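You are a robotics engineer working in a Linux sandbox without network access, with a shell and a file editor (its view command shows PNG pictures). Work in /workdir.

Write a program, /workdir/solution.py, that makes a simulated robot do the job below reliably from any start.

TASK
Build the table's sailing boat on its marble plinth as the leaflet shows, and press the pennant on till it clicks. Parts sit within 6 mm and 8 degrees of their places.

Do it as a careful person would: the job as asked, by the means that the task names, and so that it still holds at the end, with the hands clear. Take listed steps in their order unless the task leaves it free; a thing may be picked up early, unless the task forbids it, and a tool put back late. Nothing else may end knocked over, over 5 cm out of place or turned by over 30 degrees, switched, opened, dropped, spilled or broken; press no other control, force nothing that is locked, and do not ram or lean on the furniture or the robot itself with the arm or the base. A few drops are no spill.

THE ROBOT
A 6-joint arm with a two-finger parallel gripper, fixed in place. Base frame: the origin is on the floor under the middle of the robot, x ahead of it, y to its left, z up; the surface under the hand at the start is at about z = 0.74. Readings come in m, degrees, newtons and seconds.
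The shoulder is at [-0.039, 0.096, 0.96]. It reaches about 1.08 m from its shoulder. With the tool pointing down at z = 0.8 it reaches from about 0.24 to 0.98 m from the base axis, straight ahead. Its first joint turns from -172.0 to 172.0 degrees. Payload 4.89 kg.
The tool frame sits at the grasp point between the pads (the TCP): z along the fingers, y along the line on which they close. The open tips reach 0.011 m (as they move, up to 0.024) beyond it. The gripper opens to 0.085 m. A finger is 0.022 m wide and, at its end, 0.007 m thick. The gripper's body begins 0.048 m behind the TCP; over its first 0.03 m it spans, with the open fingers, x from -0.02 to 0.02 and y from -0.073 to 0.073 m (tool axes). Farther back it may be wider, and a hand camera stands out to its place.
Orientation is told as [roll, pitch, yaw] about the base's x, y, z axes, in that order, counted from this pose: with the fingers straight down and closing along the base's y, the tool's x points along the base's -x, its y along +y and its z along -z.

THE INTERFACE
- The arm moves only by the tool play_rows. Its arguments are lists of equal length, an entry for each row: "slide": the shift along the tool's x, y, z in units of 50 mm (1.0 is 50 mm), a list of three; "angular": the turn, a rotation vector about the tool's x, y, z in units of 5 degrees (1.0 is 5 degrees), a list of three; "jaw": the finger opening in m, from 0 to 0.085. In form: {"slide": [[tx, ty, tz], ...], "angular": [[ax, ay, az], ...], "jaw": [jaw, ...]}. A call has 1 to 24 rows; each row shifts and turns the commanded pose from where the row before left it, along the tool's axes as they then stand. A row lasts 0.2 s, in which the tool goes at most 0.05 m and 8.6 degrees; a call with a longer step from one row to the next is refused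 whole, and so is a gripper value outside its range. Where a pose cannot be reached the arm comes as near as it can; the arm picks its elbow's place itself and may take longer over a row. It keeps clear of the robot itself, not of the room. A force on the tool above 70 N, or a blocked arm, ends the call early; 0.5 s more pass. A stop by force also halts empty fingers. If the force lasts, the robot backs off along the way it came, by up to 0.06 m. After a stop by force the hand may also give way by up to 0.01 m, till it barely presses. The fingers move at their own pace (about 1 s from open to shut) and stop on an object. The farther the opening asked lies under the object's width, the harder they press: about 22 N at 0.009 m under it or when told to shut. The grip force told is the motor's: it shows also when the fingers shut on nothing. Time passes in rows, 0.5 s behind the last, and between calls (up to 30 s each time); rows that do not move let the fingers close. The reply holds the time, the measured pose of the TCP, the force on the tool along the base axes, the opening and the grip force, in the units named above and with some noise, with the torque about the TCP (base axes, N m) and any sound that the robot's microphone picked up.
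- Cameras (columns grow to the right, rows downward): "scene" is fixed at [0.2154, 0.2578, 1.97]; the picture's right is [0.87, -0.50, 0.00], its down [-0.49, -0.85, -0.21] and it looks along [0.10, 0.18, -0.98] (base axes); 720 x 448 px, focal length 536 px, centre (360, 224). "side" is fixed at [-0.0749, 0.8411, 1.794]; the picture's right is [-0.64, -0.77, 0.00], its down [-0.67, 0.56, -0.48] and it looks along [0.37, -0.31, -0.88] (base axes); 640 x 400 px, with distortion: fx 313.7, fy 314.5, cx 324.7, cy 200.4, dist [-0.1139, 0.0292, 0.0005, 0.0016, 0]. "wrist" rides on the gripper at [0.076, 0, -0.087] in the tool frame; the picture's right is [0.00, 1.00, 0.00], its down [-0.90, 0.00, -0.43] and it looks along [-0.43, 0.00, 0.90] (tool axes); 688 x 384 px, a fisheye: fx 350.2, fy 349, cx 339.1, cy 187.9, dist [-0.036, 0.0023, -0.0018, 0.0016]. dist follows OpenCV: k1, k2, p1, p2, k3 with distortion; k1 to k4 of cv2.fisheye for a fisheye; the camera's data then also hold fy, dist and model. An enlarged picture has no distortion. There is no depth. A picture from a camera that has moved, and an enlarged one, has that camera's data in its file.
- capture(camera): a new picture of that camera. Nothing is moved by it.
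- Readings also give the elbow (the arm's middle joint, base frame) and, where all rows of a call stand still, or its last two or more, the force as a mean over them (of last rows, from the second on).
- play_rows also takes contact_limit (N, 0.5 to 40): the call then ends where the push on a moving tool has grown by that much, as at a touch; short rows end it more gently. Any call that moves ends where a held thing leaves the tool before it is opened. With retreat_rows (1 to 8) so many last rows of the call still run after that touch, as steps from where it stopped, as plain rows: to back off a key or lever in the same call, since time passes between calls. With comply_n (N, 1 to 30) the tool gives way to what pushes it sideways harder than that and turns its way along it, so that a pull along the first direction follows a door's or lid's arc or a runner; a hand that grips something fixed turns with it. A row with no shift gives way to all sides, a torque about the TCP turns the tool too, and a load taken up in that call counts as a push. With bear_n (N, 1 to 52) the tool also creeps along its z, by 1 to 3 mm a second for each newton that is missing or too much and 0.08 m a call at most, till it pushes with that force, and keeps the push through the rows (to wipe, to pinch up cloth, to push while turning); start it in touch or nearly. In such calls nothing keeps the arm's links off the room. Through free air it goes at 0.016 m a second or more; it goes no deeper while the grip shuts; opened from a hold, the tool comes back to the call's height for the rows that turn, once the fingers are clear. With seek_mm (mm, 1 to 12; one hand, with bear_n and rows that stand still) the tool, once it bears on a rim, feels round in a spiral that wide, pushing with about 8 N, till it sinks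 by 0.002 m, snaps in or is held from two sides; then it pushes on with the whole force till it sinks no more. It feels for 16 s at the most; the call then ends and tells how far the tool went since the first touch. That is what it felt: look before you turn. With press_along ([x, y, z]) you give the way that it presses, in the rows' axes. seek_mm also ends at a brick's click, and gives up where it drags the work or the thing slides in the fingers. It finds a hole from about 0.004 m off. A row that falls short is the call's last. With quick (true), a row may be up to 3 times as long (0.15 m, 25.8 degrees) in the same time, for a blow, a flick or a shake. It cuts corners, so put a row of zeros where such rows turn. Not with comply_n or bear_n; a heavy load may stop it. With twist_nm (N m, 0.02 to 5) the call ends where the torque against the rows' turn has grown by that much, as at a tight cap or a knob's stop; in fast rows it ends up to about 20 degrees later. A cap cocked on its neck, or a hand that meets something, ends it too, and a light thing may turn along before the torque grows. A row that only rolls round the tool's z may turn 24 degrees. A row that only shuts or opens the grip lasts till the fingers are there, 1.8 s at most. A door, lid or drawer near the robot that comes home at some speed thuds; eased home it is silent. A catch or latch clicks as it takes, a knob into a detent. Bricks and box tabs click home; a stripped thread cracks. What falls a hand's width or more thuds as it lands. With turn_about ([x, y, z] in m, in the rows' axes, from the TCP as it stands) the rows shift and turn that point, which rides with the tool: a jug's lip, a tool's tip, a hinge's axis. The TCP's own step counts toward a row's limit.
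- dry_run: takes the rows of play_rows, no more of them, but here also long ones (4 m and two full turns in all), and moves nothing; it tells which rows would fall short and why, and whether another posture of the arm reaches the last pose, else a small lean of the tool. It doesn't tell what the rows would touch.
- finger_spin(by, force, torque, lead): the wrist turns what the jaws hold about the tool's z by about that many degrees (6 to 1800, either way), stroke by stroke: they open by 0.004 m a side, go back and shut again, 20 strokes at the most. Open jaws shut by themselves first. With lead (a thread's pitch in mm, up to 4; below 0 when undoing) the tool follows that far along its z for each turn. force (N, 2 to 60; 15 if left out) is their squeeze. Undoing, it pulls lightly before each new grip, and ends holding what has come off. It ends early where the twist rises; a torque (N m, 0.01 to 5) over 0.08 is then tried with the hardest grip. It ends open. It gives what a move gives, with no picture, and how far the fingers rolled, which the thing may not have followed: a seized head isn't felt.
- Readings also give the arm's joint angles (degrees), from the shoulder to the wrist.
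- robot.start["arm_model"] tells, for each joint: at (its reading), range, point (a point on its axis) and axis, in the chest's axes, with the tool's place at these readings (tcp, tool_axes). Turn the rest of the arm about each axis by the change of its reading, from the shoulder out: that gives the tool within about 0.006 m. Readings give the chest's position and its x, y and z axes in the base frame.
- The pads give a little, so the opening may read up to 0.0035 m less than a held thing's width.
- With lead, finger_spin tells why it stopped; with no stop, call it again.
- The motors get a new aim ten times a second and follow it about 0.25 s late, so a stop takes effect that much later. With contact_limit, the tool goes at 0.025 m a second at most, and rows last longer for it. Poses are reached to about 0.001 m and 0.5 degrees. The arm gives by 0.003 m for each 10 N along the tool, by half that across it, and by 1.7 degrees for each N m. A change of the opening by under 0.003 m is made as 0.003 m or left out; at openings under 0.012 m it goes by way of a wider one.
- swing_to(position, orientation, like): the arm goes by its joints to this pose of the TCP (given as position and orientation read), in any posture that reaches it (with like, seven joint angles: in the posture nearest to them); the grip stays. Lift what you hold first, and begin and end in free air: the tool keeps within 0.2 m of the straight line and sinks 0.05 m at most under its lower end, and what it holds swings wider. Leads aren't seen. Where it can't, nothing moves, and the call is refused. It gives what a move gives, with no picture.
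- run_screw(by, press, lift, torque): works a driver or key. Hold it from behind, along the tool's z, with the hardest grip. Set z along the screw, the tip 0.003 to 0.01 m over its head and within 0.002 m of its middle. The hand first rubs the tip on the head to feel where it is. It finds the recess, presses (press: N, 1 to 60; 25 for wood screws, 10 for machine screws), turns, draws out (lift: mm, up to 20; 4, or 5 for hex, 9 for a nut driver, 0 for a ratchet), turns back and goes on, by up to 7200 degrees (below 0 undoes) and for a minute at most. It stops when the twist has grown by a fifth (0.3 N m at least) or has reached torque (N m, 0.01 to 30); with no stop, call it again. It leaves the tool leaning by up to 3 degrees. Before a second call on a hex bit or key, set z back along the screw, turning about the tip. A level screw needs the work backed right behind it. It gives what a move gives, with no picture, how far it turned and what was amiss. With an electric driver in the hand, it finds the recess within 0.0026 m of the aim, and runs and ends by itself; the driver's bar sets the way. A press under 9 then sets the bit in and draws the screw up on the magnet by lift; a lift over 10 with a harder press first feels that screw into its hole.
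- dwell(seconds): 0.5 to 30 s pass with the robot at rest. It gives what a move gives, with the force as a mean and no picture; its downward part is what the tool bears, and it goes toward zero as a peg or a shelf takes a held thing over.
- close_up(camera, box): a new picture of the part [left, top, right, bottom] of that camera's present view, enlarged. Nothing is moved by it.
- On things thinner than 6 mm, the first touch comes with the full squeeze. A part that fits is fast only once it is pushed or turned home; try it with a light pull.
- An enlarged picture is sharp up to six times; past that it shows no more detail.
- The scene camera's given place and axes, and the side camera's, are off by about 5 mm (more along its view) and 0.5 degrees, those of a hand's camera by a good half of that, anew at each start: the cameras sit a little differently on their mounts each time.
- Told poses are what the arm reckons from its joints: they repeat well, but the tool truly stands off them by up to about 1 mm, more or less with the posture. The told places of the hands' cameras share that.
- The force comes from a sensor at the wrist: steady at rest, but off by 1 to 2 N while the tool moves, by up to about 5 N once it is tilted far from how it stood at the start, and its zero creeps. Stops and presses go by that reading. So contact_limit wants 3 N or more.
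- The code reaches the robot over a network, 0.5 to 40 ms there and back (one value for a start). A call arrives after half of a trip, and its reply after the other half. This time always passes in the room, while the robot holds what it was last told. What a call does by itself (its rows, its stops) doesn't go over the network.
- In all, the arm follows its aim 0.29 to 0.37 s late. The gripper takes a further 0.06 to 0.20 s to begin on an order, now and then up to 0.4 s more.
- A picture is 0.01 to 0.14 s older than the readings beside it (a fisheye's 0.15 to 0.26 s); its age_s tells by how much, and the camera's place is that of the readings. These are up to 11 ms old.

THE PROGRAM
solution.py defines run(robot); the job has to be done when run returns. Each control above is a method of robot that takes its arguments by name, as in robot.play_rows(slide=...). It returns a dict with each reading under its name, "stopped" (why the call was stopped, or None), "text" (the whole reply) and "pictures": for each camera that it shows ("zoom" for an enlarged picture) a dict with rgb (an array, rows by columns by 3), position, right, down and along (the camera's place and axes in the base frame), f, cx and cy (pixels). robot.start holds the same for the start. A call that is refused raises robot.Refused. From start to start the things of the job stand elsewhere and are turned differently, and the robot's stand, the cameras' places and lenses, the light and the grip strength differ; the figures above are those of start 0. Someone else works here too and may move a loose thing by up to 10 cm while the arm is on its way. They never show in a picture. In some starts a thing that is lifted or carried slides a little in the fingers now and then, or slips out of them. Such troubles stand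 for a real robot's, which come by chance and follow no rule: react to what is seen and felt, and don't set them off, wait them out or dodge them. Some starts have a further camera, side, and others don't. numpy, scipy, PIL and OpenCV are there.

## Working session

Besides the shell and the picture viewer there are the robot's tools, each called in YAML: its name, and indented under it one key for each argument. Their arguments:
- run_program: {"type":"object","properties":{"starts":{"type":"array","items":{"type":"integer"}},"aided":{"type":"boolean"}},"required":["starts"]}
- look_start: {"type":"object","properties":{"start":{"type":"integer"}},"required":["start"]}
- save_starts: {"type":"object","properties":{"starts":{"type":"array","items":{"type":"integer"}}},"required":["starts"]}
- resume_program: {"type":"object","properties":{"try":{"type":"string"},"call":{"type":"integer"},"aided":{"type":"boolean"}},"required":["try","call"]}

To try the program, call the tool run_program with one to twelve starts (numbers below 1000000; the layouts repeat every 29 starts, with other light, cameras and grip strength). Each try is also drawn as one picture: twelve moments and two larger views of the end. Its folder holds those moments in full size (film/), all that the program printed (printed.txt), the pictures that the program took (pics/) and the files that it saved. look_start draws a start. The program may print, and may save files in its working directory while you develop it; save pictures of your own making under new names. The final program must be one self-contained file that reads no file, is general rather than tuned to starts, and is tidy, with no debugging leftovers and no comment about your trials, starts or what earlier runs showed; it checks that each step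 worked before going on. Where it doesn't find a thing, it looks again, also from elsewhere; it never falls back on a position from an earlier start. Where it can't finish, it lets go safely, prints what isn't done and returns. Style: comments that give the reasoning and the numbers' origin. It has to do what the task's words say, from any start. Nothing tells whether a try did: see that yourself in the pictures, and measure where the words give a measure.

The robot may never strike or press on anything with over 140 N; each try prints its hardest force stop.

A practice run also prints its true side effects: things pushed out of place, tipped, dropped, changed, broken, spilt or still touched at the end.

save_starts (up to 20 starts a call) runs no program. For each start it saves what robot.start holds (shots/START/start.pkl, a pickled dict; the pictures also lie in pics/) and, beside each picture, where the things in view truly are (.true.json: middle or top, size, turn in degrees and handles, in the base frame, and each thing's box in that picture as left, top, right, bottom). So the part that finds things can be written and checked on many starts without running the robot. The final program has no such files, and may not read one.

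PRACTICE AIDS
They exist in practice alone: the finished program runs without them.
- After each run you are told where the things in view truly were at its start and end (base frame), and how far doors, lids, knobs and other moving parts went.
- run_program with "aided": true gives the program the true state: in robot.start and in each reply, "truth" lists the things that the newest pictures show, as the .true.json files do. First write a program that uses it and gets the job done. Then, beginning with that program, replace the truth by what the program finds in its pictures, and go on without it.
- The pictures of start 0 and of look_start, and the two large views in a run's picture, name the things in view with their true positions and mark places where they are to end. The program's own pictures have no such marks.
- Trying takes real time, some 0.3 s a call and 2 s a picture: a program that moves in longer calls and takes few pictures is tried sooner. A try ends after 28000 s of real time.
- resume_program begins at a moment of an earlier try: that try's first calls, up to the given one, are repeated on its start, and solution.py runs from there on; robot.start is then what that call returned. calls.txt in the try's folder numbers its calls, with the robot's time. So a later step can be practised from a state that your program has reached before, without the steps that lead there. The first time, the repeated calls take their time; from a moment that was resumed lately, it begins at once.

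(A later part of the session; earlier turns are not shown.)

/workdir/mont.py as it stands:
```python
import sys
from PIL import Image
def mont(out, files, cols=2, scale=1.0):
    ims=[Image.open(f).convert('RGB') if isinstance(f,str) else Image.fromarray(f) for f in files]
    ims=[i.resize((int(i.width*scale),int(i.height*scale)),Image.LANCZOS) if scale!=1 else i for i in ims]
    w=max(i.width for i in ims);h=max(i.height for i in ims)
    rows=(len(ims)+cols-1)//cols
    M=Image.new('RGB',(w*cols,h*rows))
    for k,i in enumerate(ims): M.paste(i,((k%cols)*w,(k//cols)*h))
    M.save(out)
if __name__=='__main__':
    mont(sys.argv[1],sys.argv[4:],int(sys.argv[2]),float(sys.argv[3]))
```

```bash
cd /workdir; cat src/60_world.py; cat src/45_search.py
```

```text
# --------------------------------------------------------------------------- what stands where

class Berth:
    """A place for a part: on a peg or in a hole of a carrier, or on the table if there is none.

    `entry` is how far the part has to rise to come free.
    """

    def __init__(self, carrier, offset, entry=0.0):
        self.carrier, self.offset, self.entry = carrier, offset, entry


def seat(carrier, x, y, z, entry, yaw=0):
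    return Berth(carrier, pose(np.array([x, y, z]) / 1000) @ turn("z", yaw), entry / 1000)


# The leaflet's steps, in its order. The lifebuoy looks the same after each quarter turn.
STEPS = {
    "hull": [seat("plinth", 10, 0, 76, 16)],
    "cabin": [seat("hull", DECK_HOLES["main sail"], 0, 0, 12)],
    "lifebuoy": [seat("hull", 70, 0, 0, 16, yaw) for yaw in (0, 90, 180, 270)],
    **{name: [seat("hull", DECK_HOLES[name], 0, 0, TENON)]
       for name in ("wheel", "rudder", "mizzen", "jib")},
    "main sail": [seat("hull", DECK_HOLES["main sail"], 0, 0, TENON + 20)],     # through the cabin
    "pennant": [seat("main sail", 0, 0, 165, 13)],
}
# How the kit is handed over in its two blocks, and the hole in each that is left empty.
STOWED = {
    "mizzen": seat("sail block", 60, -35, 30, TENON),
    "main sail": seat("sail block", 60, 35, 30, TENON),
    "jib": seat("fittings block", 40, 35, 30, TENON),
    "pennant": seat("fittings block", 60, -35, 30, 10),
}
SPARE_HOLES = [seat(block, x, -35, 30, TENON, yaw) for block, x in SPARE_X.items()
               for yaw in (0, 90, 180, 270)]
# A pennant that lies flat cannot be pinched at its flag's tip; with the flag on its pin, it can.
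PENNANT_PROPS = [Berth("fittings block", pose((0.06, -0.035, 0.041)) @ turn("z", yaw) @ turn("y", 9)
                       @ turn("x", roll) @ pose((0.022, 0, -0.0116)))
                 for yaw in (90, 135, 180) for roll in (-90, 90)]
WITH_TENON = ("wheel", "rudder", "mizzen", "jib", "main sail")


def spare_berths(name):
    """The holes and pegs in the blocks that take a part."""
    return ([STOWED[name]] if name in STOWED else []) + (SPARE_HOLES if name in WITH_TENON else [])


class World:
    """The places of the things, and which of them rides on which."""

    def __init__(self):
        self.places, self.berths = {}, {}
        self.cloth = None         # the table's outline

    def set(self, name, place):
        """Notes a thing's place and the peg or hole that it is on, if any. Its riders go along."""
        for rider in self.family(name)[1:]:
            self.places[rider] = place @ inverse(self.places[name]) @ self.places[rider]
        self.places[name], self.berths[name] = place, None
        least = np.inf
        for berth in STEPS.get(name, []) + spare_berths(name):
            if berth.carrier in self.places:
                offset = inverse(self.place_of(berth)) @ place
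                x, y, z = offset[:3, 3]
                swing = difference(offset, np.eye(4))[1]
                entered = np.hypot(x, y) < 0.006 and -0.004 < z < berth.entry
                if entered and offset[2, 2] > 0.96 and swing < least:       # upright to 16 degrees
                    self.berths[name], least = berth, swing

    def forget(self, name):
        del self.places[name], self.berths[name]

    def family(self, name):
        """A thing and all that rides on it."""
        riders = [other for other, berth in self.berths.items() if berth and berth.carrier == name]
        return [name] + [member for rider in riders for member in self.family(rider)]

    def seated(self, name, shift=0.003, swing=5.0):
        """Whether a part sits as the leaflet shows, with a reserve on the 6 mm and 8 degrees."""
        berth = self.berths.get(name)
        if berth not in STEPS[name]:
            return False
        off = difference(self.place_of(berth), self.places[name])
        return off[0] < shift and off[1] < swing

    def berth_now(self, name):
        """The berth that a part is to be taken from, as it truly stands there."""
        return Berth(None, self.places[name], self.berths[name].entry if self.berths[name] else 0.0)

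    def bodies(self, without=()):
        return [(SHAPES[name], place) for name, place in self.places.items() if name not in without]

    def place_of(self, berth):
        return berth.offset if berth.carrier is None else self.places[berth.carrier] @ berth.offset

    def assembly(self, name):
        """One shape for a thing with its riders, in the thing's frame."""
        members = self.family(name)
        if len(members) == 1:
            return SHAPES[name]
        back = inverse(self.places[name])
        return joined({member: back @ self.places[member] for member in members})

    def on_cloth(self, point):
        """How far a point lies inside the table's outline."""
        return cv2.pointPolygonTest(self.cloth, tuple(point[:2].tolist()), True)

    def ground(self, point, without=()):
        """The point of the table, or of a thing on it, that lies right under a point."""
        fall = trace(point, -UP[None], self.bodies(without))[0][0]
        return point - min(fall, point[2] - TABLE) * UP

    def free_spot(self, name):
        """A spot on the table, in easy reach and near the part, with room for the hand round it."""
        tree = Room(self.bodies([name])).tree
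        near = self.places.get(name, self.places["plinth"])[:3, 3]
        spots = [SHOULDER * (1, 1, 0) + (out * np.cos(angle), out * np.sin(angle), TABLE)
                 for out in np.arange(0.4, 0.75, 0.04) for angle in np.radians(range(-150, 150, 4))]
        need = SHAPES[name].radius + 0.1

        def merit(spot):
            room = min(tree.query(spot + 0.03 * UP)[0], self.on_cloth(spot) + 0.02, need)
            return room - 0.03 * np.linalg.norm(spot - near)

        return max(spots, key=merit)


def joined(offsets):
    """One shape from several of the kit's, each at its offset."""
    return Shape([(apply(offset, points / 1000) * 1000, paint)
                  for name, offset in offsets.items() for points, paint in SOLIDS[name]])


# --------------------------------------------------------------------------- searching

TONE_SPREAD = np.array([0.11, 0.12, 0.16])      # how much a paint's tone varies with the light


class Evidence:
    """How much better each paint explains each pixel than the things that are known already."""

    def __init__(self, picture, known, radius, distance):
        # About 22 pixels to a thing's radius show its form and keep the search quick.
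        self.picture = picture.reduced(min(1.0, 22 * distance / picture.focus / radius))
        columns, rows = self.picture.size
        pixels = np.indices((columns, rows)).T.reshape(-1, 2)
        bodies = [*known, *picture.hand]
        _, body, _, paint = self.picture.trace(pixels, bodies)
        paint = paint.reshape(rows, columns)
        # Nothing is read from the hand, nor from the leaflet, whose drawings show the very parts.
        unread = [k for k, (other, _) in enumerate(bodies) if other is SHAPES["leaflet"]]
        blind = np.isin(body, unread).reshape(rows, columns) | (paint == PAINT["hand"])
        self.seen = ~(grown(blind, 1) | self.picture.hidden)

        tones, ceiling = tone(self.picture.rgb), self.picture.ceiling

        def likeness(colours):
            return np.exp(-0.5 * np.sum(((tones - tone(colours)) / TONE_SPREAD) ** 2, -1) ** 0.7)

        # A bright side that is overexposed loses its colour, so it is compared as it would show.
        colours = np.array(list(PAINTS.values()))
        overexposed = np.any(self.picture.rgb > 0.96 * ceiling, axis=2)
        match = np.array([likeness(colour) for colour in colours], np.float32)
        for one, colour in zip(match[1:], colours[1:]):
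            np.maximum(one, overexposed * likeness(np.minimum(1.4 * colour, ceiling)), out=one)
        # A known thing's border may lie a pixel or two off, so its paint counts a little farther.
        expected = [match[k] * grown(paint == k, 2) for k in np.unique(paint)]
        expected = np.max([match[PAINT["table"]], *expected], 0)
        self.gain = (match - expected) * self.seen
        self.strange = np.maximum(self.gain[:-1].max(0), 0)

    def stencil(self, shape, place, zoom=2):
        """The paints that the shape shows at a place (-1 for none), and the first pixel's place."""
        points = apply(place, shape.corners)
        pixels = self.picture.project(points)
        first = np.floor(pixels.min(0)).astype(int) - 4
        size = np.minimum(np.ceil(pixels.max(0)).astype(int) + 5 - first, 400)
        canvas = np.zeros(size[::-1] * zoom, np.uint8)
        corners = np.split(((pixels - first) * zoom * 8).clip(0, 1e5).astype(np.int32),
                           shape.first_corner[1:])
        for k in np.argsort(np.maximum.reduceat(points[:, 2], shape.first_corner)):     # top last
            outline = cv2.convexHull(corners[k])
            cv2.fillConvexPoly(canvas, outline, int(shape.paints[k]) + 1, shift=3)
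        return canvas[::zoom, ::zoom].astype(int) - 1, first

    def scores(self, shape, place, reach):
        """The score for each shift of the shape by up to `reach` pixels, and the pixels it shows.

        A pixel counts for the shape if its paint explains it. Unexplained pixels close round the
        shape count against it, since it then covers only a piece of something else.
        """
        paints, first = self.stencil(shape, place)
        covered = paints >= 0
        layers = [(self.gain[k], paints == k) for k in np.unique(paints[covered])]
        layers.append((self.strange, -0.7 * (grown(covered, 3) & ~grown(covered, 1))))
        first, size = first - reach, np.array(paints.shape[::-1]) + 2 * reach
        total = sum(cv2.matchTemplate(window(layer, first, size), mask.astype(np.float32),
                                      cv2.TM_CCORR) for layer, mask in layers)
        return total, window(self.seen, first + reach, size - 2 * reach)[covered]

    def presence(self, shape, place, reach=1):
        """The mean score of the shape's visible pixels, and the share of them that is visible.

        The score is 0.3 to 0.7 where the thing is, and negative over bare cloth.
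        """
        total, seen = self.scores(shape, place, reach)
        return float(total.max() / (seen.sum() + 5)), float(seen.mean())

    def shows_paint(self, shape):
        """Whether there is enough unexplained paint of the shape's colours to be a part of it."""
        return np.sum(self.gain[np.unique(shape.paints)].max(0) > 0.25) > 40

    def spots(self, shape, count):
        """The pixels round which most of the shape's paints are found."""
        found = np.maximum(self.gain[np.unique(shape.paints)].max(0), 0)
        radius = shape.radius * self.picture.focus / (self.picture.eye[2] - TABLE)
        found = cv2.GaussianBlur(found, (0, 0), radius / 3)
        peaks = []
        for _ in range(count):
            pixel = cv2.minMaxLoc(found)[3]
            peaks.append(pixel)
            cv2.circle(found, pixel, int(radius) + 1, 0, -1)
        return np.array(peaks)

    def search(self, shape, rests, spot, reach, step):
        """Tries the shape near a spot on its support, lying in each way and at each heading.

        Returns (score, place) pairs.
        """
        picture, found = self.picture, []
        reach = int(reach * picture.focus / np.linalg.norm(spot - picture.eye)) + 2
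        for rest in rests:
            for yaw in range(0, 360, step):
                place = pose(spot) @ turn("z", yaw) @ rest
                _, score, _, shift = cv2.minMaxLoc(self.scores(shape, place, reach)[0])
                middle = apply(place, shape.middle)
                moved = picture.at_height([picture.project(middle) + shift - reach], middle[2])[0]
                found.append((score, shifted(place, moved - middle)))
        return found


def search_in_space(evidences, shape, spot, reach):
    """Tries a shape near a spot at any turn, in views from several sides: (score, place) pairs."""
    found = []
    for rotation in Rotation.random(1500, 0).as_matrix():       # one within 20 degrees of any turn
        place = pose(spot, rotation) @ pose(-shape.middle)
        total, across, pulls = 0.0, [], []
        for evidence in evidences:
            picture = evidence.picture
            pixels = int(reach * picture.focus / np.linalg.norm(spot - picture.eye)) + 1
            _, score, _, shift = cv2.minMaxLoc(evidence.scores(shape, place, pixels)[0])
            ray = picture.rays([picture.project(spot) + shift - pixels])[0]
            total += score
            across.append(np.eye(3) - np.outer(ray, ray))
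            pulls.append(across[-1] @ picture.eye)
        middle = np.linalg.solve(sum(across), sum(pulls))       # where the rays come nearest
        miss = np.linalg.norm(across[0] @ middle - pulls[0])
        found.append((total / (1 + (miss / 0.005) ** 2), shifted(place, middle - spot)))
    return found


def leading(found, shape, count, apart=25):
    """The best-scoring places, leaving out those that differ little from a better one."""
    kept = []
    for _, place in sorted(found, key=itemgetter(0), reverse=True):
        centred = place @ pose(shape.middle)
        gaps = [difference(centred, other @ pose(shape.middle)) for other in kept]
        if all(shift > shape.radius / 2 or swing > apart for shift, swing in gaps):
            kept.append(place)
            if len(kept) == count:
                break
    return kept


def grown(mask, pixels):
    return cv2.dilate(mask.astype(np.uint8), np.ones((2 * pixels + 1,) * 2, np.uint8)) > 0


def window(image, first, size):
    """A piece of an image, with zeros where it lies outside."""
    shift = np.array([[1, 0, -first[0]], [0, 1, -first[1]]], np.float32)
    return cv2.warpAffine(image.astype(np.float32, copy=False), shift, tuple(map(int, size)),
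                          flags=cv2.INTER_NEAREST)


def arm_cover(joints):
    """Balls that enclose the robot but for its fingers: their middles and radii."""
    tool, links = posture(joints)
    middles, radii = arm_balls(links)
    boxes, halves = (array[5:] for array in hand_boxes(0))      # all but the fingers
    column = SHOULDER - np.outer(np.arange(0, 0.3, 0.1), UP)
    return (np.vstack([middles, column, apply(tool, boxes)]),
            np.r_[radii, [0.1] * len(column), np.linalg.norm(halves, axis=1).clip(0, 0.05)] + 0.01)


def arm_mask(picture, joints):
    """The pixels of a fixed camera's picture that the robot may hide."""
    mask = np.zeros(picture.hidden.shape, np.uint8)
    for middle, radius in zip(*arm_cover(joints)):
        away = middle - picture.eye
        depth = away @ picture.camera[:3, 2]
        if depth > 0.1:       # a ball looks larger toward the picture's edge
            size = radius * picture.focus * np.linalg.norm(away) / depth ** 2
            cv2.circle(mask, tuple(map(int, picture.project(middle))), int(size), 1, -1)
    return mask > 0


def table_outline(picture):
    """The corners of the cloth as far as a fixed camera's picture shows it."""
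    green = cv2.morphologyEx((picture.green & ~picture.hidden).astype(np.uint8), cv2.MORPH_OPEN,
                             np.ones((5, 5), np.uint8))
    _, labels, sizes, _ = cv2.connectedComponentsWithStats(green)
    areas = sizes[1:, cv2.CC_STAT_AREA]
    large = 1 + np.flatnonzero(areas > 0.15 * areas.max())       # the arm may cut the cloth in two
    return cv2.convexHull(cv2.findNonZero(np.isin(labels, large).astype(np.uint8)))[:, 0]
```

```bash
cd /workdir; for r in runs/03[0-9]_* runs/040_*; do echo -n "$r "; grep -a -m1 'calibrate \[' $r/log.txt | sed 's/.*calibrate \(\[[^]]*\]\).*/\1/' | tr '\n' ' '; grep -a -A9 -m1 'calibrate \[' $r/log.txt | grep -a 'fit#' | grep -av plinth | sed 's/.*fit#[0-9]* \([a-z ]*\) q=\([0-9.]*\) d=\([0-9.]*\).*/\1 \2\/\3;/' | tr '\n' ' '; echo; done
```

```text
runs/030_start30 [-1.41  1.56  4.1 ] fittings block 0.94/0.03; jib 0.96/0.02; pennant 0.85/0.11; sail block 0.94/0.03; mizzen 0.93/0.02; main sail 0.95/0.02; 
runs/030_start35 [-0.03  2.69  7.12] sail block 0.96/0.04; mizzen 0.94/0.02; main sail 0.94/0.02; fittings block 0.96/0.02; jib 0.93/0.02; pennant 0.84/0.22; 
runs/030_start44 [ 3.02  1.88 -1.02] sail block 0.95/0.04; mizzen 0.93/0.02; main sail 0.95/0.05; fittings block 0.95/0.03; jib 0.36/0.81; pennant 0.83/0.19; 
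runs/030_start45 [1.12 0.79 4.94] fittings block 0.94/0.02; jib 0.29/0.74; pennant 0.84/0.22; sail block 0.95/0.02; mizzen 0.94/0.02; main sail 0.98/0.04; 
runs/030_start46 [-3.15 -2.55 -4.08] sail block 0.95/0.02; mizzen 0.92/0.03; main sail 0.93/0.04; fittings block 0.94/0.02; jib 0.28/0.79; pennant 0.86/0.00; 
runs/030_start47 [-2.11 -2.84 -3.77] fittings block 0.96/0.01; jib 0.32/0.82; pennant 0.86/0.00; sail block 0.95/0.03; mizzen 0.94/0.00; main sail 0.97/0.01; 
runs/030_start48 [-2.94 -0.38  1.88] sail block 0.97/0.00; mizzen 0.94/0.03; main sail 0.97/0.01; fittings block 0.95/0.02; jib 0.33/0.79; pennant 0.86/0.00; 
runs/030_start58 [ 3.72 -0.34  7.14] fittings block 0.96/0.03; jib 0.33/0.79; pennant 0.84/0.22; sail block 0.96/0.01; mizzen 0.92/0.02; main sail 0.93/0.09; 
runs/030_start59 [ 0.19  0.61 -2.04] fittings block 0.95/0.02; jib 0.96/0.02; pennant 0.85/0.12; sail block 0.95/0.01; mizzen 0.93/0.02; main sail 0.98/0.04; 
runs/030_start60 [-0.01 -2.66 -1.67] fittings block 0.93/0.03; jib 0.32/0.81; pennant 0.85/0.00; sail block 0.77/0.18; mizzen 0.91/0.04; main sail 0.97/0.00; 
runs/030_start61 [-0.87 -0.54  4.11] fittings block 0.95/0.02; jib 0.33/0.79; pennant 0.85/0.19; sail block 0.94/0.04; mizzen 0.90/0.02; main sail 0.97/0.00; 
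runs/030_start62 [-0.63  0.97 -1.62] sail block 0.95/0.02; mizzen 0.94/0.02; main sail 0.95/0.04; fittings block 0.95/0.03; jib 0.83/0.05; pennant 0.83/0.20; 
runs/031_start30 
runs/032_start30 
runs/032_start58 
runs/033_start30 
runs/033_start58 
runs/034_start30 [-1.34  1.33  4.16] fittings block 0.94/0.03; jib 0.96/0.03; pennant 0.86/0.00; sail block 0.94/0.02; mizzen 0.93/0.00; main sail 0.94/0.08; 
runs/034_start63 [ 0.31 -4.19 -0.17] fittings block 0.95/0.03; jib 0.30/0.81; pennant 0.83/0.12; sail block 0.95/0.02; mizzen 0.93/0.03; main sail 0.97/0.01; 
runs/034_start64 [-0.43 -0.   -4.9 ] fittings block 0.95/0.01; jib 0.80/0.40; pennant 0.84/0.25; sail block 0.97/0.02; mizzen 0.93/0.05; main sail 0.94/0.03; 
runs/034_start65 [ 1.79 -0.04  4.13] sail block 0.95/0.03; mizzen 0.94/0.02; main sail 0.94/0.04; fittings block 0.94/0.03; jib 0.30/0.79; pennant 0.86/0.10; 
runs/034_start66 [-3.7   0.74 -4.62] sail block 0.95/0.01; mizzen 0.94/0.01; main sail 0.97/0.00; fittings block 0.95/0.01; jib 0.35/0.82; pennant 0.82/0.33; 
runs/034_start67 [ 2.04 -1.   -2.91] fittings block 0.95/0.01; jib 0.69/0.56; pennant 0.86/0.10; sail block 0.93/0.02; mizzen 0.93/0.00; main sail 0.95/0.02; 
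runs/035_start64 
runs/036_start64 
runs/037_start64 
runs/038_start58 
runs/039_start64 
runs/040_start68 [-0.19  0.05 -4.51] fittings block 0.93/0.02; jib 0.91/0.11; pennant 0.85/0.11; sail block 0.83/0.37; mizzen 0.93/0.03; main sail 0.96/0.02; 
runs/040_start69 [ 1.   -0.99  1.48] fittings block 0.95/0.02; jib 0.89/0.02; pennant 0.86/0.00; sail block 0.89/0.01; mizzen 0.92/0.03; main sail 0.96/0.01; 
runs/040_start70 [-0.2   1.44  0.93] fittings block 0.96/0.01; jib 0.34/0.74; pennant 0.85/0.11; sail block 0.93/0.04; mizzen 0.94/0.01; main sail 0.96/0.02; 
runs/040_start71 [0.17 1.19 1.98] fittings block 0.95/0.02; jib 0.34/0.81; pennant 0.85/0.00; sail block 0.94/0.02; mizzen 0.92/0.00; main sail 0.95/0.03; 
runs/040_start72 [ 1.15 -1.91  6.91] sail block 0.95/0.01; mizzen 0.93/0.00; main sail 0.96/0.02; fittings block 0.94/0.02; jib 0.32/0.82; pennant 0.84/0.18; 
runs/040_start73 [ 2.38 -2.36  4.27] sail block 0.85/0.16; mizzen 0.92/0.04; main sail 0.94/0.06; fittings block 0.94/0.04; jib 0.28/0.77; pennant 0.86/0.00; 
runs/040_start74 [ 0.85 -0.15  1.84] fittings block 0.94/0.02; jib 0.28/0.73; pennant 0.85/0.12; sail block 0.93/0.05; mizzen 0.94/0.02; main sail 0.98/0.00; 
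runs/040_start75 [-3.24  0.3  -3.5 ] fittings block 0.94/0.01; jib 0.18/0.79; pennant 0.83/0.22; sail block 0.94/0.01; mizzen 0.92/0.00; main sail 0.96/0.01; 
runs/040_start76 [-0.73 -0.06 -1.56] fittings block 0.95/0.02; jib 0.89/0.05; pennant 0.84/0.11; sail block 0.94/0.02; mizzen 0.91/0.08; main sail 0.95/0.03; 
runs/040_start77 [ 0.59 -6.56 -4.  ] fittings block 0.41/0.56; jib 0.30/0.88; pennant 0.01/0.83; sail block 0.29/0.68; mizzen 0.13/0.81; main sail 0.59/0.42; 
runs/040_start87 [-0.46  1.61  0.24] fittings block 0.96/0.02; jib 0.34/0.76; pennant 0.86/0.00; sail block 0.95/0.01; mizzen 0.92/0.00; main sail 0.95/0.03; 
runs/040_start88 [-2.57 -0.06  3.21] fittings block 0.94/0.02; jib 0.95/0.02; pennant 0.82/0.32; sail block 0.90/0.15; mizzen 0.92/0.01; main sail 0.96/0.05; grep: runs/031_start30/log.txt: No such file or directory
grep: runs/031_start30/log.txt: No such file or directory
grep: runs/032_start30/log.txt: No such file or directory
grep: runs/032_start30/log.txt: No such file or directory
grep: runs/032_start58/log.txt: No such file or directory
grep: runs/032_start58/log.txt: No such file or directory
grep: runs/033_start30/log.txt: No such file or directory
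grep: runs/033_start30/log.txt: No such file or directory
grep: runs/033_start58/log.txt: No such file or directory
grep: runs/033_start58/log.txt: No such file or directory
```

```bash
cd /workdir; grep -a 'jib q' runs/040_start70/log.txt | head -5; grep -a 'jib q' runs/040_start75/log.txt | head -4; ls runs/040_start70/f0*jib.jpg | head -3; f=$(ls runs/040_start70/f0*jib.jpg | head -1); g=$(ls runs/040_start75/f0*jib.jpg | head -1); python mont.py v/a.png 2 1 $f $g
```

```text
[ 26    53]  fit#22 jib q=0.34 d=0.74 moved [-1.1  -0.41 -0.29] [-1.67 -0.21  1.52] err [2.47 0.6  0.09]
[303   543]   fit#124 jib q=0.82 d=0.07 moved [0.03 0.06 0.02] [ 0.16  0.6  -0.16] err [ 4.23 -0.53  0.83]
[307   546]   fit#125 jib q=0.74 d=0.10 moved [-0.02 -0.07  0.  ] [0.   0.33 0.06] err [ 4.52 -0.72  0.99]
[324   567]   fit#126 jib q=0.69 d=0.00 moved [-0.16  0.58 -0.  ] [-0.08  0.1  -0.91] err [ 4.   -1.76  1.15]
[337   588]    fit#128 jib q=0.26 d=0.81 moved [-0.88 -0.29 -0.22] [-1.68 -0.67  0.9 ] err [ 2.31  1.55 -0.85]
[ 26    52]  fit#22 jib q=0.18 d=0.79 moved [-0.35 -0.32 -0.22] [-0.75  0.23  0.93] err [ 0.88 -1.34  0.39]
[379   621]   fit#120 jib q=0.86 d=0.00 moved [ 0.28 -0.57  0.21] [0.16 1.17 0.21] err [ 0.61 -3.16  1.28]
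[397   643]   fit#121 jib q=0.71 d=0.00 moved [ 0.05  0.02 -0.09] [-0.03 -0.18  0.29] err [ 2.08 -1.74  1.72]
[410   662]    fit#123 jib q=0.23 d=0.82 moved [-1.09 -0.6  -0.44] [-1.85 -0.3   1.07] err [ 1.14  1.17 -0.23]
runs/040_start70/f022_jib.jpg
```

View /workdir/v/a.png

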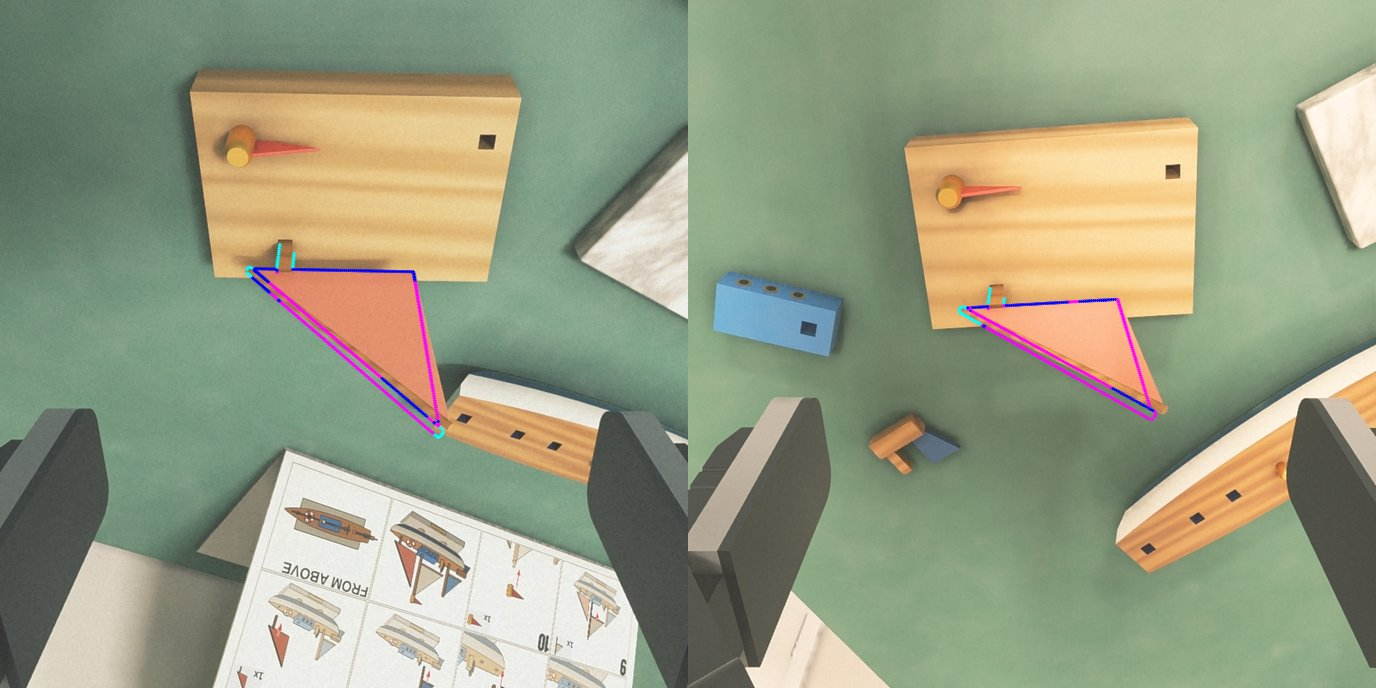

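```bash
cd /workdir; for n in jib mizzen 'main sail' wheel rudder; do grep -ah "DONE $n" runs/040_*/log.txt | cut -c13-90; done; sed -n '/\[337   588\]/,/DONE jib/p' runs/040_start70/log.txt | cut -c1-170
```

```text
DONE jib [-0.13 -0.31  1.31] [ 0.45 -1.63 -0.17] cpu 77 pics 58
DONE jib [-0.01  0.26  0.48] [ 0.3  -1.61  0.18] cpu 77 pics 59
DONE jib [ 0.21 -0.02  1.25] [ 0.83 -1.87  0.08] cpu 72 pics 56
DONE jib [-0.23 -0.27  0.28] [ 0.68 -1.87  0.17] cpu 93 pics 55
DONE jib [0.03 0.03 0.58] [ 0.51 -1.32  0.56] cpu 57 pics 51
DONE jib [-0.05  0.08  2.39] [ 0.71 -1.8   0.5 ] cpu 88 pics 66
DONE jib [-0.16 -0.48  0.8 ] [ 1.24 -1.83  0.23] cpu 77 pics 62
DONE jib [-0.42 -0.31  0.74] [ 0.3  -1.97 -0.  ] cpu 87 pics 59
DONE jib [-0.26  0.28  0.68] [ 1.16 -1.24  0.46] cpu 107 pics 76
DONE jib [-1.39  0.28  1.44] [-2.21 -2.22  0.01] cpu 108 pics 88
DONE jib [-0.26 -0.82 -0.61] [ 0.46 -0.57 -0.68] cpu 103 pics 79
DONE jib [-0.19  0.35  1.17] [-0.54 -1.45  0.26] cpu 113 pics 77
DONE mizzen [-0.79 -0.52  0.42] [ 0.1  -2.24  0.09] cpu 74 pics 52
DONE mizzen [-1.21 -0.03  0.15] [ 0.16 -2.19  0.01] cpu 67 pics 42
DONE mizzen [-0.85  0.06  0.9 ] [-0.18 -2.4  -0.04] cpu 68 pics 48
DONE mizzen [-0.98  0.05  0.19] [ 0.35 -2.23  0.16] cpu 89 pics 49
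DONE mizzen [-0.78 -0.15 -0.07] [ 0.71 -2.44  0.04] cpu 54 pics 45
DONE mizzen [-0.39  0.12  0.76] [ 0.69 -2.54 -0.38] cpu 79 pics 57
DONE mizzen [-1.21 -0.3   0.48] [ 0.41 -2.37  0.  ] cpu 70 pics 53
DONE mizzen [-0.5  -0.09  1.64] [ 0.33 -2.19 -0.07] cpu 83 pics 53
DONE mizzen [-1.1   0.05  0.11] [ 0.59 -2.42  0.13] cpu 101 pics 67
DONE mizzen [-1.19  0.62  1.17] [ 0.39 -2.46 -0.08] cpu 90 pics 64
DONE mizzen [-0.55 -0.99  0.85] [-0.02 -0.4   0.01] cpu 95 pics 68
DONE mizzen [-0.93  0.43  0.52] [ 0.24 -2.26  0.24] cpu 110 pics 71
DONE main sail [-0.91  0.46  2.04] [ 0.09 -2.47 -0.22] cpu 86 pics 66
DONE main sail [-0.45 -0.6   1.22] [ 0.15 -2.18  0.  ] cpu 80 pics 64
DONE main sail [ 0.11 -0.25  1.05] [ 0.15 -2.29 -0.09] cpu 75 pics 61
DONE main sail [ 0.31 -0.71  0.86] [ 0.59 -2.23  0.18] cpu 96 pics 60
DONE main sail [-0.52  0.17  0.28] [ 0.54 -2.66 -0.15] cpu 81 pics 62
DONE main sail [-0.47  0.81  1.41] [ 0.53 -2.57 -0.16] cpu 91 pics 71
DONE main sail [-0.37  0.26  1.26] [ 0.37 -2.59 -0.16] cpu 83 pics 70
DONE main sail [-0.32 -0.24  0.76] [ 0.48 -2.68 -0.18] cpu 90 pics 64
DONE main sail [-0.4  -0.87  0.6 ] [-0.38 -2.11  0.06] cpu 110 pics 81
DONE main sail [-0.32 -0.19  2.15] [ 0.12 -2.17 -0.04] cpu 113 pics 97
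DONE main sail [-0.16 -0.17  0.6 ] [ 0.2  -2.22  0.06] cpu 107 pics 84
DONE main sail [-0.32 -0.19  1.45] [ 0.43 -2.3   0.  ] cpu 116 pics 82
DONE wheel [-0.11  0.25  1.5 ] [ 0.2  -1.07 -0.16] cpu 63 pics 37
DONE wheel [-0.28  0.09  1.29] [-0.14 -2.08 -0.36] cpu 62 pics 34
DONE wheel [-0.74  0.3   0.66] [-0.29 -0.61 -0.41] cpu 62 pics 40
DONE wheel [-0.11  0.03  1.49] [ 0.15 -2.07 -0.03] cpu 79 pics 37
DONE wheel [ 0.2  -0.2   0.98] [ 0.15 -1.92  0.3 ] cpu 45 pics 30
DONE wheel [-0.25  0.35  0.89] [ 0.46 -0.14 -0.16] cpu 71 pics 45
DONE wheel [-0.02 -0.28  1.08] [ 0.08 -2.02  0.54] cpu 62 pics 41
DONE wheel [-0.69 -0.13  0.95] [ 0.18 -0.85 -0.23] cpu 75 pics 41
DONE wheel [ 0.26 -0.55 -0.03] [ 0.51 -0.84  0.1 ] cpu 54 pics 40
DONE wheel [-0.01  0.17  1.31] [-0.09 -2.16 -0.16] cpu 77 pics 44
DONE wheel [-0.26 -0.09  0.56] [ 0.28 -0.09 -0.03] cpu 72 pics 47
DONE wheel [-0.38  0.15  0.68] [0.17 0.02 0.  ] cpu 98 pics 55
DONE rudder [-0.66  0.47  1.03] [ 0.24 -2.28 -0.23] cpu 71 pics 48
DONE rudder [-1.74  0.44  0.24] [-0.27 -1.97 -0.38] cpu 64 pics 38
DONE rudder [-0.3   0.03  1.18] [ 0.31 -2.05 -0.09] cpu 64 pics 44
DONE rudder [-0.25  0.35  1.4 ] [ 0.4  -2.19 -0.17] cpu 85 pics 45
DONE rudder [-1.24 -0.17  0.48] [ 0.11 -2.05  0.08] cpu 51 pics 41
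DONE rudder [-0.7   1.02  0.33] [-0.03 -2.17 -0.36] cpu 76 pics 53
DONE rudder [-1.02 -0.42  0.83] [-0.15 -2.07 -0.03] cpu 66 pics 49
DONE rudder [-0.63  0.29  0.59] [-0.17 -2.06 -0.69] cpu 80 pics 49
DONE rudder [-1.22 -0.28  0.66] [ 0.01 -2.11  0.06] cpu 98 pics 63
DONE rudder [-0.64  1.29  0.95] [ 0.28 -2.2  -0.19] cpu 82 pics 52
DONE rudder [0.11 0.44 1.3 ] [ 0.12 -2.33 -0.45] cpu 92 pics 64
DONE rudder [-1.32 -0.53  0.3 ] [ 0.02 -2.12  0.56] cpu 107 pics 67
[337   588]    fit#128 jib q=0.26 d=0.81 moved [-0.88 -0.29 -0.22] [-1.68 -0.67  0.9 ] err [ 2.31  1.55 -0.85]
[337   588]    fit#129 jib q=0.39 d=0.78 moved [-0.17  0.89  3.58] [-0.1  -1.51  1.91] err [1.48 0.94 7.52]
[337   588]    fit#130 jib q=0.47 d=0.76 moved [-0.31 -0.01  2.2 ] [ 1.04 -1.66  0.4 ] err [ 0.34  0.23 11.05]
[337   588]    fit#131 jib q=0.90 d=0.15 moved [ 0.22 -0.01  6.25] [ 0.83 -1.87  0.08] err [ 0.81  0.28 -0.01]
[337   588]   measure -> True
[337   588] DONE jib [ 0.21 -0.02  1.25] [ 0.83 -1.87  0.08] cpu 72 pics 56
[337   588] measure cabin
[340   592]  fit#132 cabin q=0.87 d=0.05 moved [ 0.59 -0.72  1.05] [ 0.16 -0.06  0.01] err [0.83 0.07 0.47]
[340   592]  fit#133 cabin q=0.80 d=0.23 moved [-0.01  0.01 -0.01] [-0.01  0.01  0.01] err [0.83 0.07 0.48]
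[340   592]  fit#134 cabin q=0.73 d=0.31 moved [-0.01 -0.02 -0.02] [-0.02  0.02 -0.01] err [0.83 0.06 0.48]
[340   592]  fit#135 cabin q=0.79 d=0.30 moved [0.   0.01 0.02] [-0.02 -0.02  0.01] err [0.83 0.06 0.49]
[340   592] measure -> True
[340   592] build main sail
[340   592]  refresh
[341   592]  presence asse 0.33/0.5, asse 0.78/0.4, asse 0.75/1.0
[341   592]  pick main sail
[341   592]   route
[341   592]   route -> hull w 0.011 tcp [ -0.   0. 170.] z [ 0.  0. -1.] 0.4s
[344   599]   fit#136 main sail q=0.98 d=0.01 moved [0.21 0.98 0.65] [ 0.18 -0.33 -0.01] err [0.49 0.61 0.62]
[344   599]   grasp 0.011
[346   602]    . 8 5 [398.6 532.5 951.8] F [-0.6, 0.0, 1.5] w 0.0238 
[347   604]    . 7 5 [398.7 531.4 939.7] F [-0.4, 0.1, 0.9] w 0.0238 
[351   608]    feel [-0.61  0.22  0.88] [398.3 531.2 940.7] 0.0238
[354   612]   feel [-0.37 -0.21  0.31] [398.2 531.1 948. ] 0.0108
[356   615]   feel [-0.46 -0.33  0.64] [397.9 530.9 982.5] 0.0108
[356   615]  take_aim 0.35
[359   619]   fit#137 main sail q=0.93 d=0.07 moved [-0.86  0.28 -0.01] [-0.05  0.23  0.24] err [0.64 0.87 0.1 ]
[359   619]   fit#138 hull q=0.91 d=0.44 moved [-0.    0.3  -0.05] [-0.   -0.    0.06] err [ 0.78  1.13 -0.99]
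[359   619]  take_aim -> True
[359   619]  lower
[360   622]   enter 0.042 0.026
[366   631]    . 20 4 [ 585.1  408.6 1011.8] F [-0.3, -0.3, 0.9] w 0.0108 
[366   631]   enter -> True
[366   631]   enter 0.022 -0.004
[372   641]    . 24 4 [586.8 409.8 986.8] F [-0.5, 0.0, 2.5] w 0.0108 
[373   642]    . 6 4 [586.8 409.7 986.8] F [-0.3, 0.2, 1.6] w 0.0108 stopped in row 4: the force on the tool changed by as much as was asked; the commanded pose now lies 
[373   642]   enter -> True
[373   642]  lower -> True
[373   642]  release
[375   646]   measure main sail
[378   649]    fit#139 main sail q=0.97 d=0.07 moved [ 0.11 -0.25  1.05] [ 0.15 -2.29 -0.09] err [1.16 0.13 0.04]
[378   649]   measure -> True
[378   649] DONE main sail [ 0.11 -0.25  1.05] [ 0.15 -2.29 -0.09] cpu 75 pics 61
[378   649] build pennant
[378   649]  refresh
[379   649]  presence asse 0.34/0.7, sail 0.08/0.0, asse 0.75/1.0
[379   649]  pick pennant
[379   649]   route
[379   649]   route -> main sail w 0.015 tcp [-0.    0.   27.96] z [ 0.  0. -1.] 0.2s
[382   655]   fit#140 pennant q=0.95 d=0.27 moved [-0.42  0.29  0.41] [0.14 0.39 0.5 ] err [1.06 0.99 0.24]
[382   655]   grasp 0.015
[384   658]    . 8 5 [862.6 242.5 809.7] F [-0.5, -0.3, 0.8] w 0.0277 
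[385   660]    . 6 5 [862.8 242.7 797.4] F [-0.2, -0.3, 0.9] w 0.0277 
[391   665]    feel [-0.37 -0.21  0.44] [863.  242.5 798.8] 0.0277
[394   669]   feel [-0.7  -0.29  0.32] [863.  242.5 806.2] 0.0151
[396   672]   feel [-0.46 -0.29  0.12] [862.6 242.6 828.4] 0.0151
[396   672]  take_aim 0.35
[399   676]   fit#141 pennant q=0.93 d=0.12 moved [-0.36  0.33 -0.  ] [-1.25 -0.29 -1.24] err [0.97 0.78 0.59]
[399   676]   fit#142 main sail q=0.91 d=0.01 moved [-0.67 -0.17  1.07] [-0.22 -0.   -0.14] err [0.83 0.81 1.08]
[399   676]  take_aim -> True
[399   676]  lower
[400   677]   enter 0.013 -0.004
[406   686]    . 21 4 [ 580.9  415.8 1010.4] F [-0.3, 0.0, 2.1] w 0.0151 stopped in row 19: the force on the tool changed by as much as was asked; the commanded pose now 
[406   686]   enter -> True
[406   686]  lower -> True
[406   686]  release
[408   689]   measure pennant
[411   693]    fit#143 pennant q=0.95 d=0.05 moved [ 0.49 -0.06 -0.12] [ 0.04  0.07 -0.13] err [ 0.47 -0.48 -0.82]
[411   693]   measure -> True
[411   693] DONE pennant [ 0.49 -0.06 -0.12] [ 0.04  0.07 -0.13] cpu 77 pics 65
[411   693] press_pennant
[414   697]  feel [-0.36  0.27  0.84] [ 580.9  417.3 1047.9] 0.0
[415   702]  . 24 4 [ 581.9  416.7 1028.7] F [-0.2, 0.1, 2.2] w 0.0 stopped in row 23: the force on the tool changed by as much as was asked; the commanded pose now lies 
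[416   703]  feel [-0.32  0.09  1.99] [ 582.   416.7 1028.8] 0.0
[418   706]  feel [-0.36  0.12  5.2 ] [ 582.   416.7 1028.6] 0.0
[419   706]  . 2  [ 582.2  416.8 1028.5] F [-0.5, 0.2, 7.2] w 0.0 
[419   706]  aim off [2.81 0.11] [ 27.8  23.4  78.6 102.9  92.2 133.5]
[420   708]  . 0  [ 582.2  416.8 1028.5] F [-0.4, 0.2, 7.3] w 0.0 mean force: [-0.37, 0.17, 7.21]
[420   708]  feel [-0.37  0.17  7.21] [ 582.2  416.8 1028.5] 0.0
[421   709]  . 2  [ 581.7  417.  1028.3] F [-0.6, 0.3, 10.8] w 0.0 
[421   709]  aim off [4.13 0.25] [ 27.9  23.4  78.7 103.1  92.2 133.5]
[422   710]  . 0  [ 581.7  417.  1028.3] F [-0.6, 0.3, 10.8] w 0.0 mean force: [-0.58, 0.36, 10.92]
[422   710]  feel [-0.58  0.36 10.92] [ 581.7  417.  1028.3] 0.0
[423   711]  . 2  [ 582.   417.  1028.1] F [-0.7, 0.5, 12.8] w 0.0 
[423   711]  aim off [5.42 0.32] [ 27.9  23.4  78.7 103.2  92.2 133.5]
[424   712]  . 0  [ 582.   417.  1028.1] F [-0.6, 0.3, 13.1] w 0.0 mean force: [-0.64, 0.44, 12.94]
[424   712]  feel [-0.64  0.44 12.94] [ 582.   417.  1028.1] 0.0
[425   713]  . 2  [ 582.1  417.  1027.2] F [-0.8, 0.4, 15.3] w 0.0 heard: snap
[425   713]  aim off [6.02 0.39] [ 27.9  23.4  78.9 103.4  92.2 133.5]
[426   715] press_pennant -> True
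[426   715] measure hull
[433   726]  fit#144 hull q=0.68 d=0.49 moved [-0.09 -0.45  1.84] [ 0.06  0.05 -0.16] err [0.39 0.9  0.86]
[433   726]  fit#145 hull q=0.33 d=0.70 moved [ 0.63  0.95 -0.66] [-0.36  0.59 -0.67] err [1.72 1.4  3.36]
[433   726]  fit#146 hull q=0.06 d=0.95 moved [-0.57  1.22 -0.1 ] [-0.01  0.08  0.57] err [1.22 2.41 8.91]
[433   726]  fit#147 hull q=0.03 d=0.94 moved [-0.54  0.41  0.05] [ 0.    0.06 -0.14] err [ 0.68  1.82 -5.94]
[433   726]  fit#148 hull q=0.03 d=0.95 moved [-0.12 -0.16  0.1 ] [0.01 0.02 0.13] err [ 0.58  1.11 15.11]
[433   726] measure -> True
[433   726] measure cabin
[436   730]  fit#149 cabin q=0.91 d=0.04 moved [-0.35  0.65 -1.58] [-0.05 -0.03  0.05] err [0.88 0.73 0.68]
[436   730]  fit#150 cabin q=0.82 d=0.24 moved [ 0.01 -0.01  0.01] [ 0.01 -0.01 -0.01] err [0.89 0.73 0.68]
[436   730]  fit#151 cabin q=0.75 d=0.31 moved [-0.02 -0.02 -0.01] [-0.06  0.03 -0.02] err [0.89 0.72 0.68]
[436   730]  fit#152 cabin q=0.77 d=0.31 moved [-0.01 -0.01  0.  ] [-0.06 -0.03  0.02] err [0.89 0.72 0.68]
[436   730] measure -> True
[436   730] measure lifebuoy
[439   735]  fit#153 lifebuoy q=0.83 d=0.11 moved [ 2.26 -0.48 -1.3 ] [0.47 0.52 0.19] err [ 0.63 -0.87  0.68]
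[439   735] measure -> True
[439   735] measure wheel
[442   738]  fit#154 wheel q=0.91 d=0.05 moved [ 0.66 -0.36 -1.51] [ 0.36 -0.08  0.06] err [1.11 0.79 0.16]
[442   738] measure -> True
[442   738] measure rudder
[445   743]  fit#155 rudder q=0.98 d=0.00 moved [-0.02 -1.44 -0.62] [-0.63  0.03  0.33] err [0.28 0.76 0.03]
[445   743] measure -> True
[445   743] measure mizzen
[448   745]  fit#156 mizzen q=0.98 d=0.08 moved [ 0.39 -0.94 -0.94] [ 0.53 -0.04  0.29] err [-0.02  0.7   0.89]
[448   745] measure -> True
[448   745] measure jib
[451   751]  fit#157 jib q=0.92 d=0.09 moved [ 0.16  0.28 -1.54] [-0.41 -0.07  0.08] err [ 0.12 -0.54  0.16]
[451   751] measure -> True
[451   751] measure main sail
[454   754]  fit#158 main sail q=0.97 d=0.03 moved [ 0.59  0.73 -2.08] [ 0.46 -0.36  0.28] err [0.55 0.3  0.58]
[454   754] measure -> True
[454   754] measure pennant
[457   757]  fit#159 pennant q=0.95 d=0.06 moved [ 0.41  0.98 -0.01] [-0.15  0.28  0.04] err [0.26 0.19 0.93]
[457   757] measure -> True
The boat is built, and its pennant has clicked.
[458   761] end cpu 80.989998885 pics 75
```

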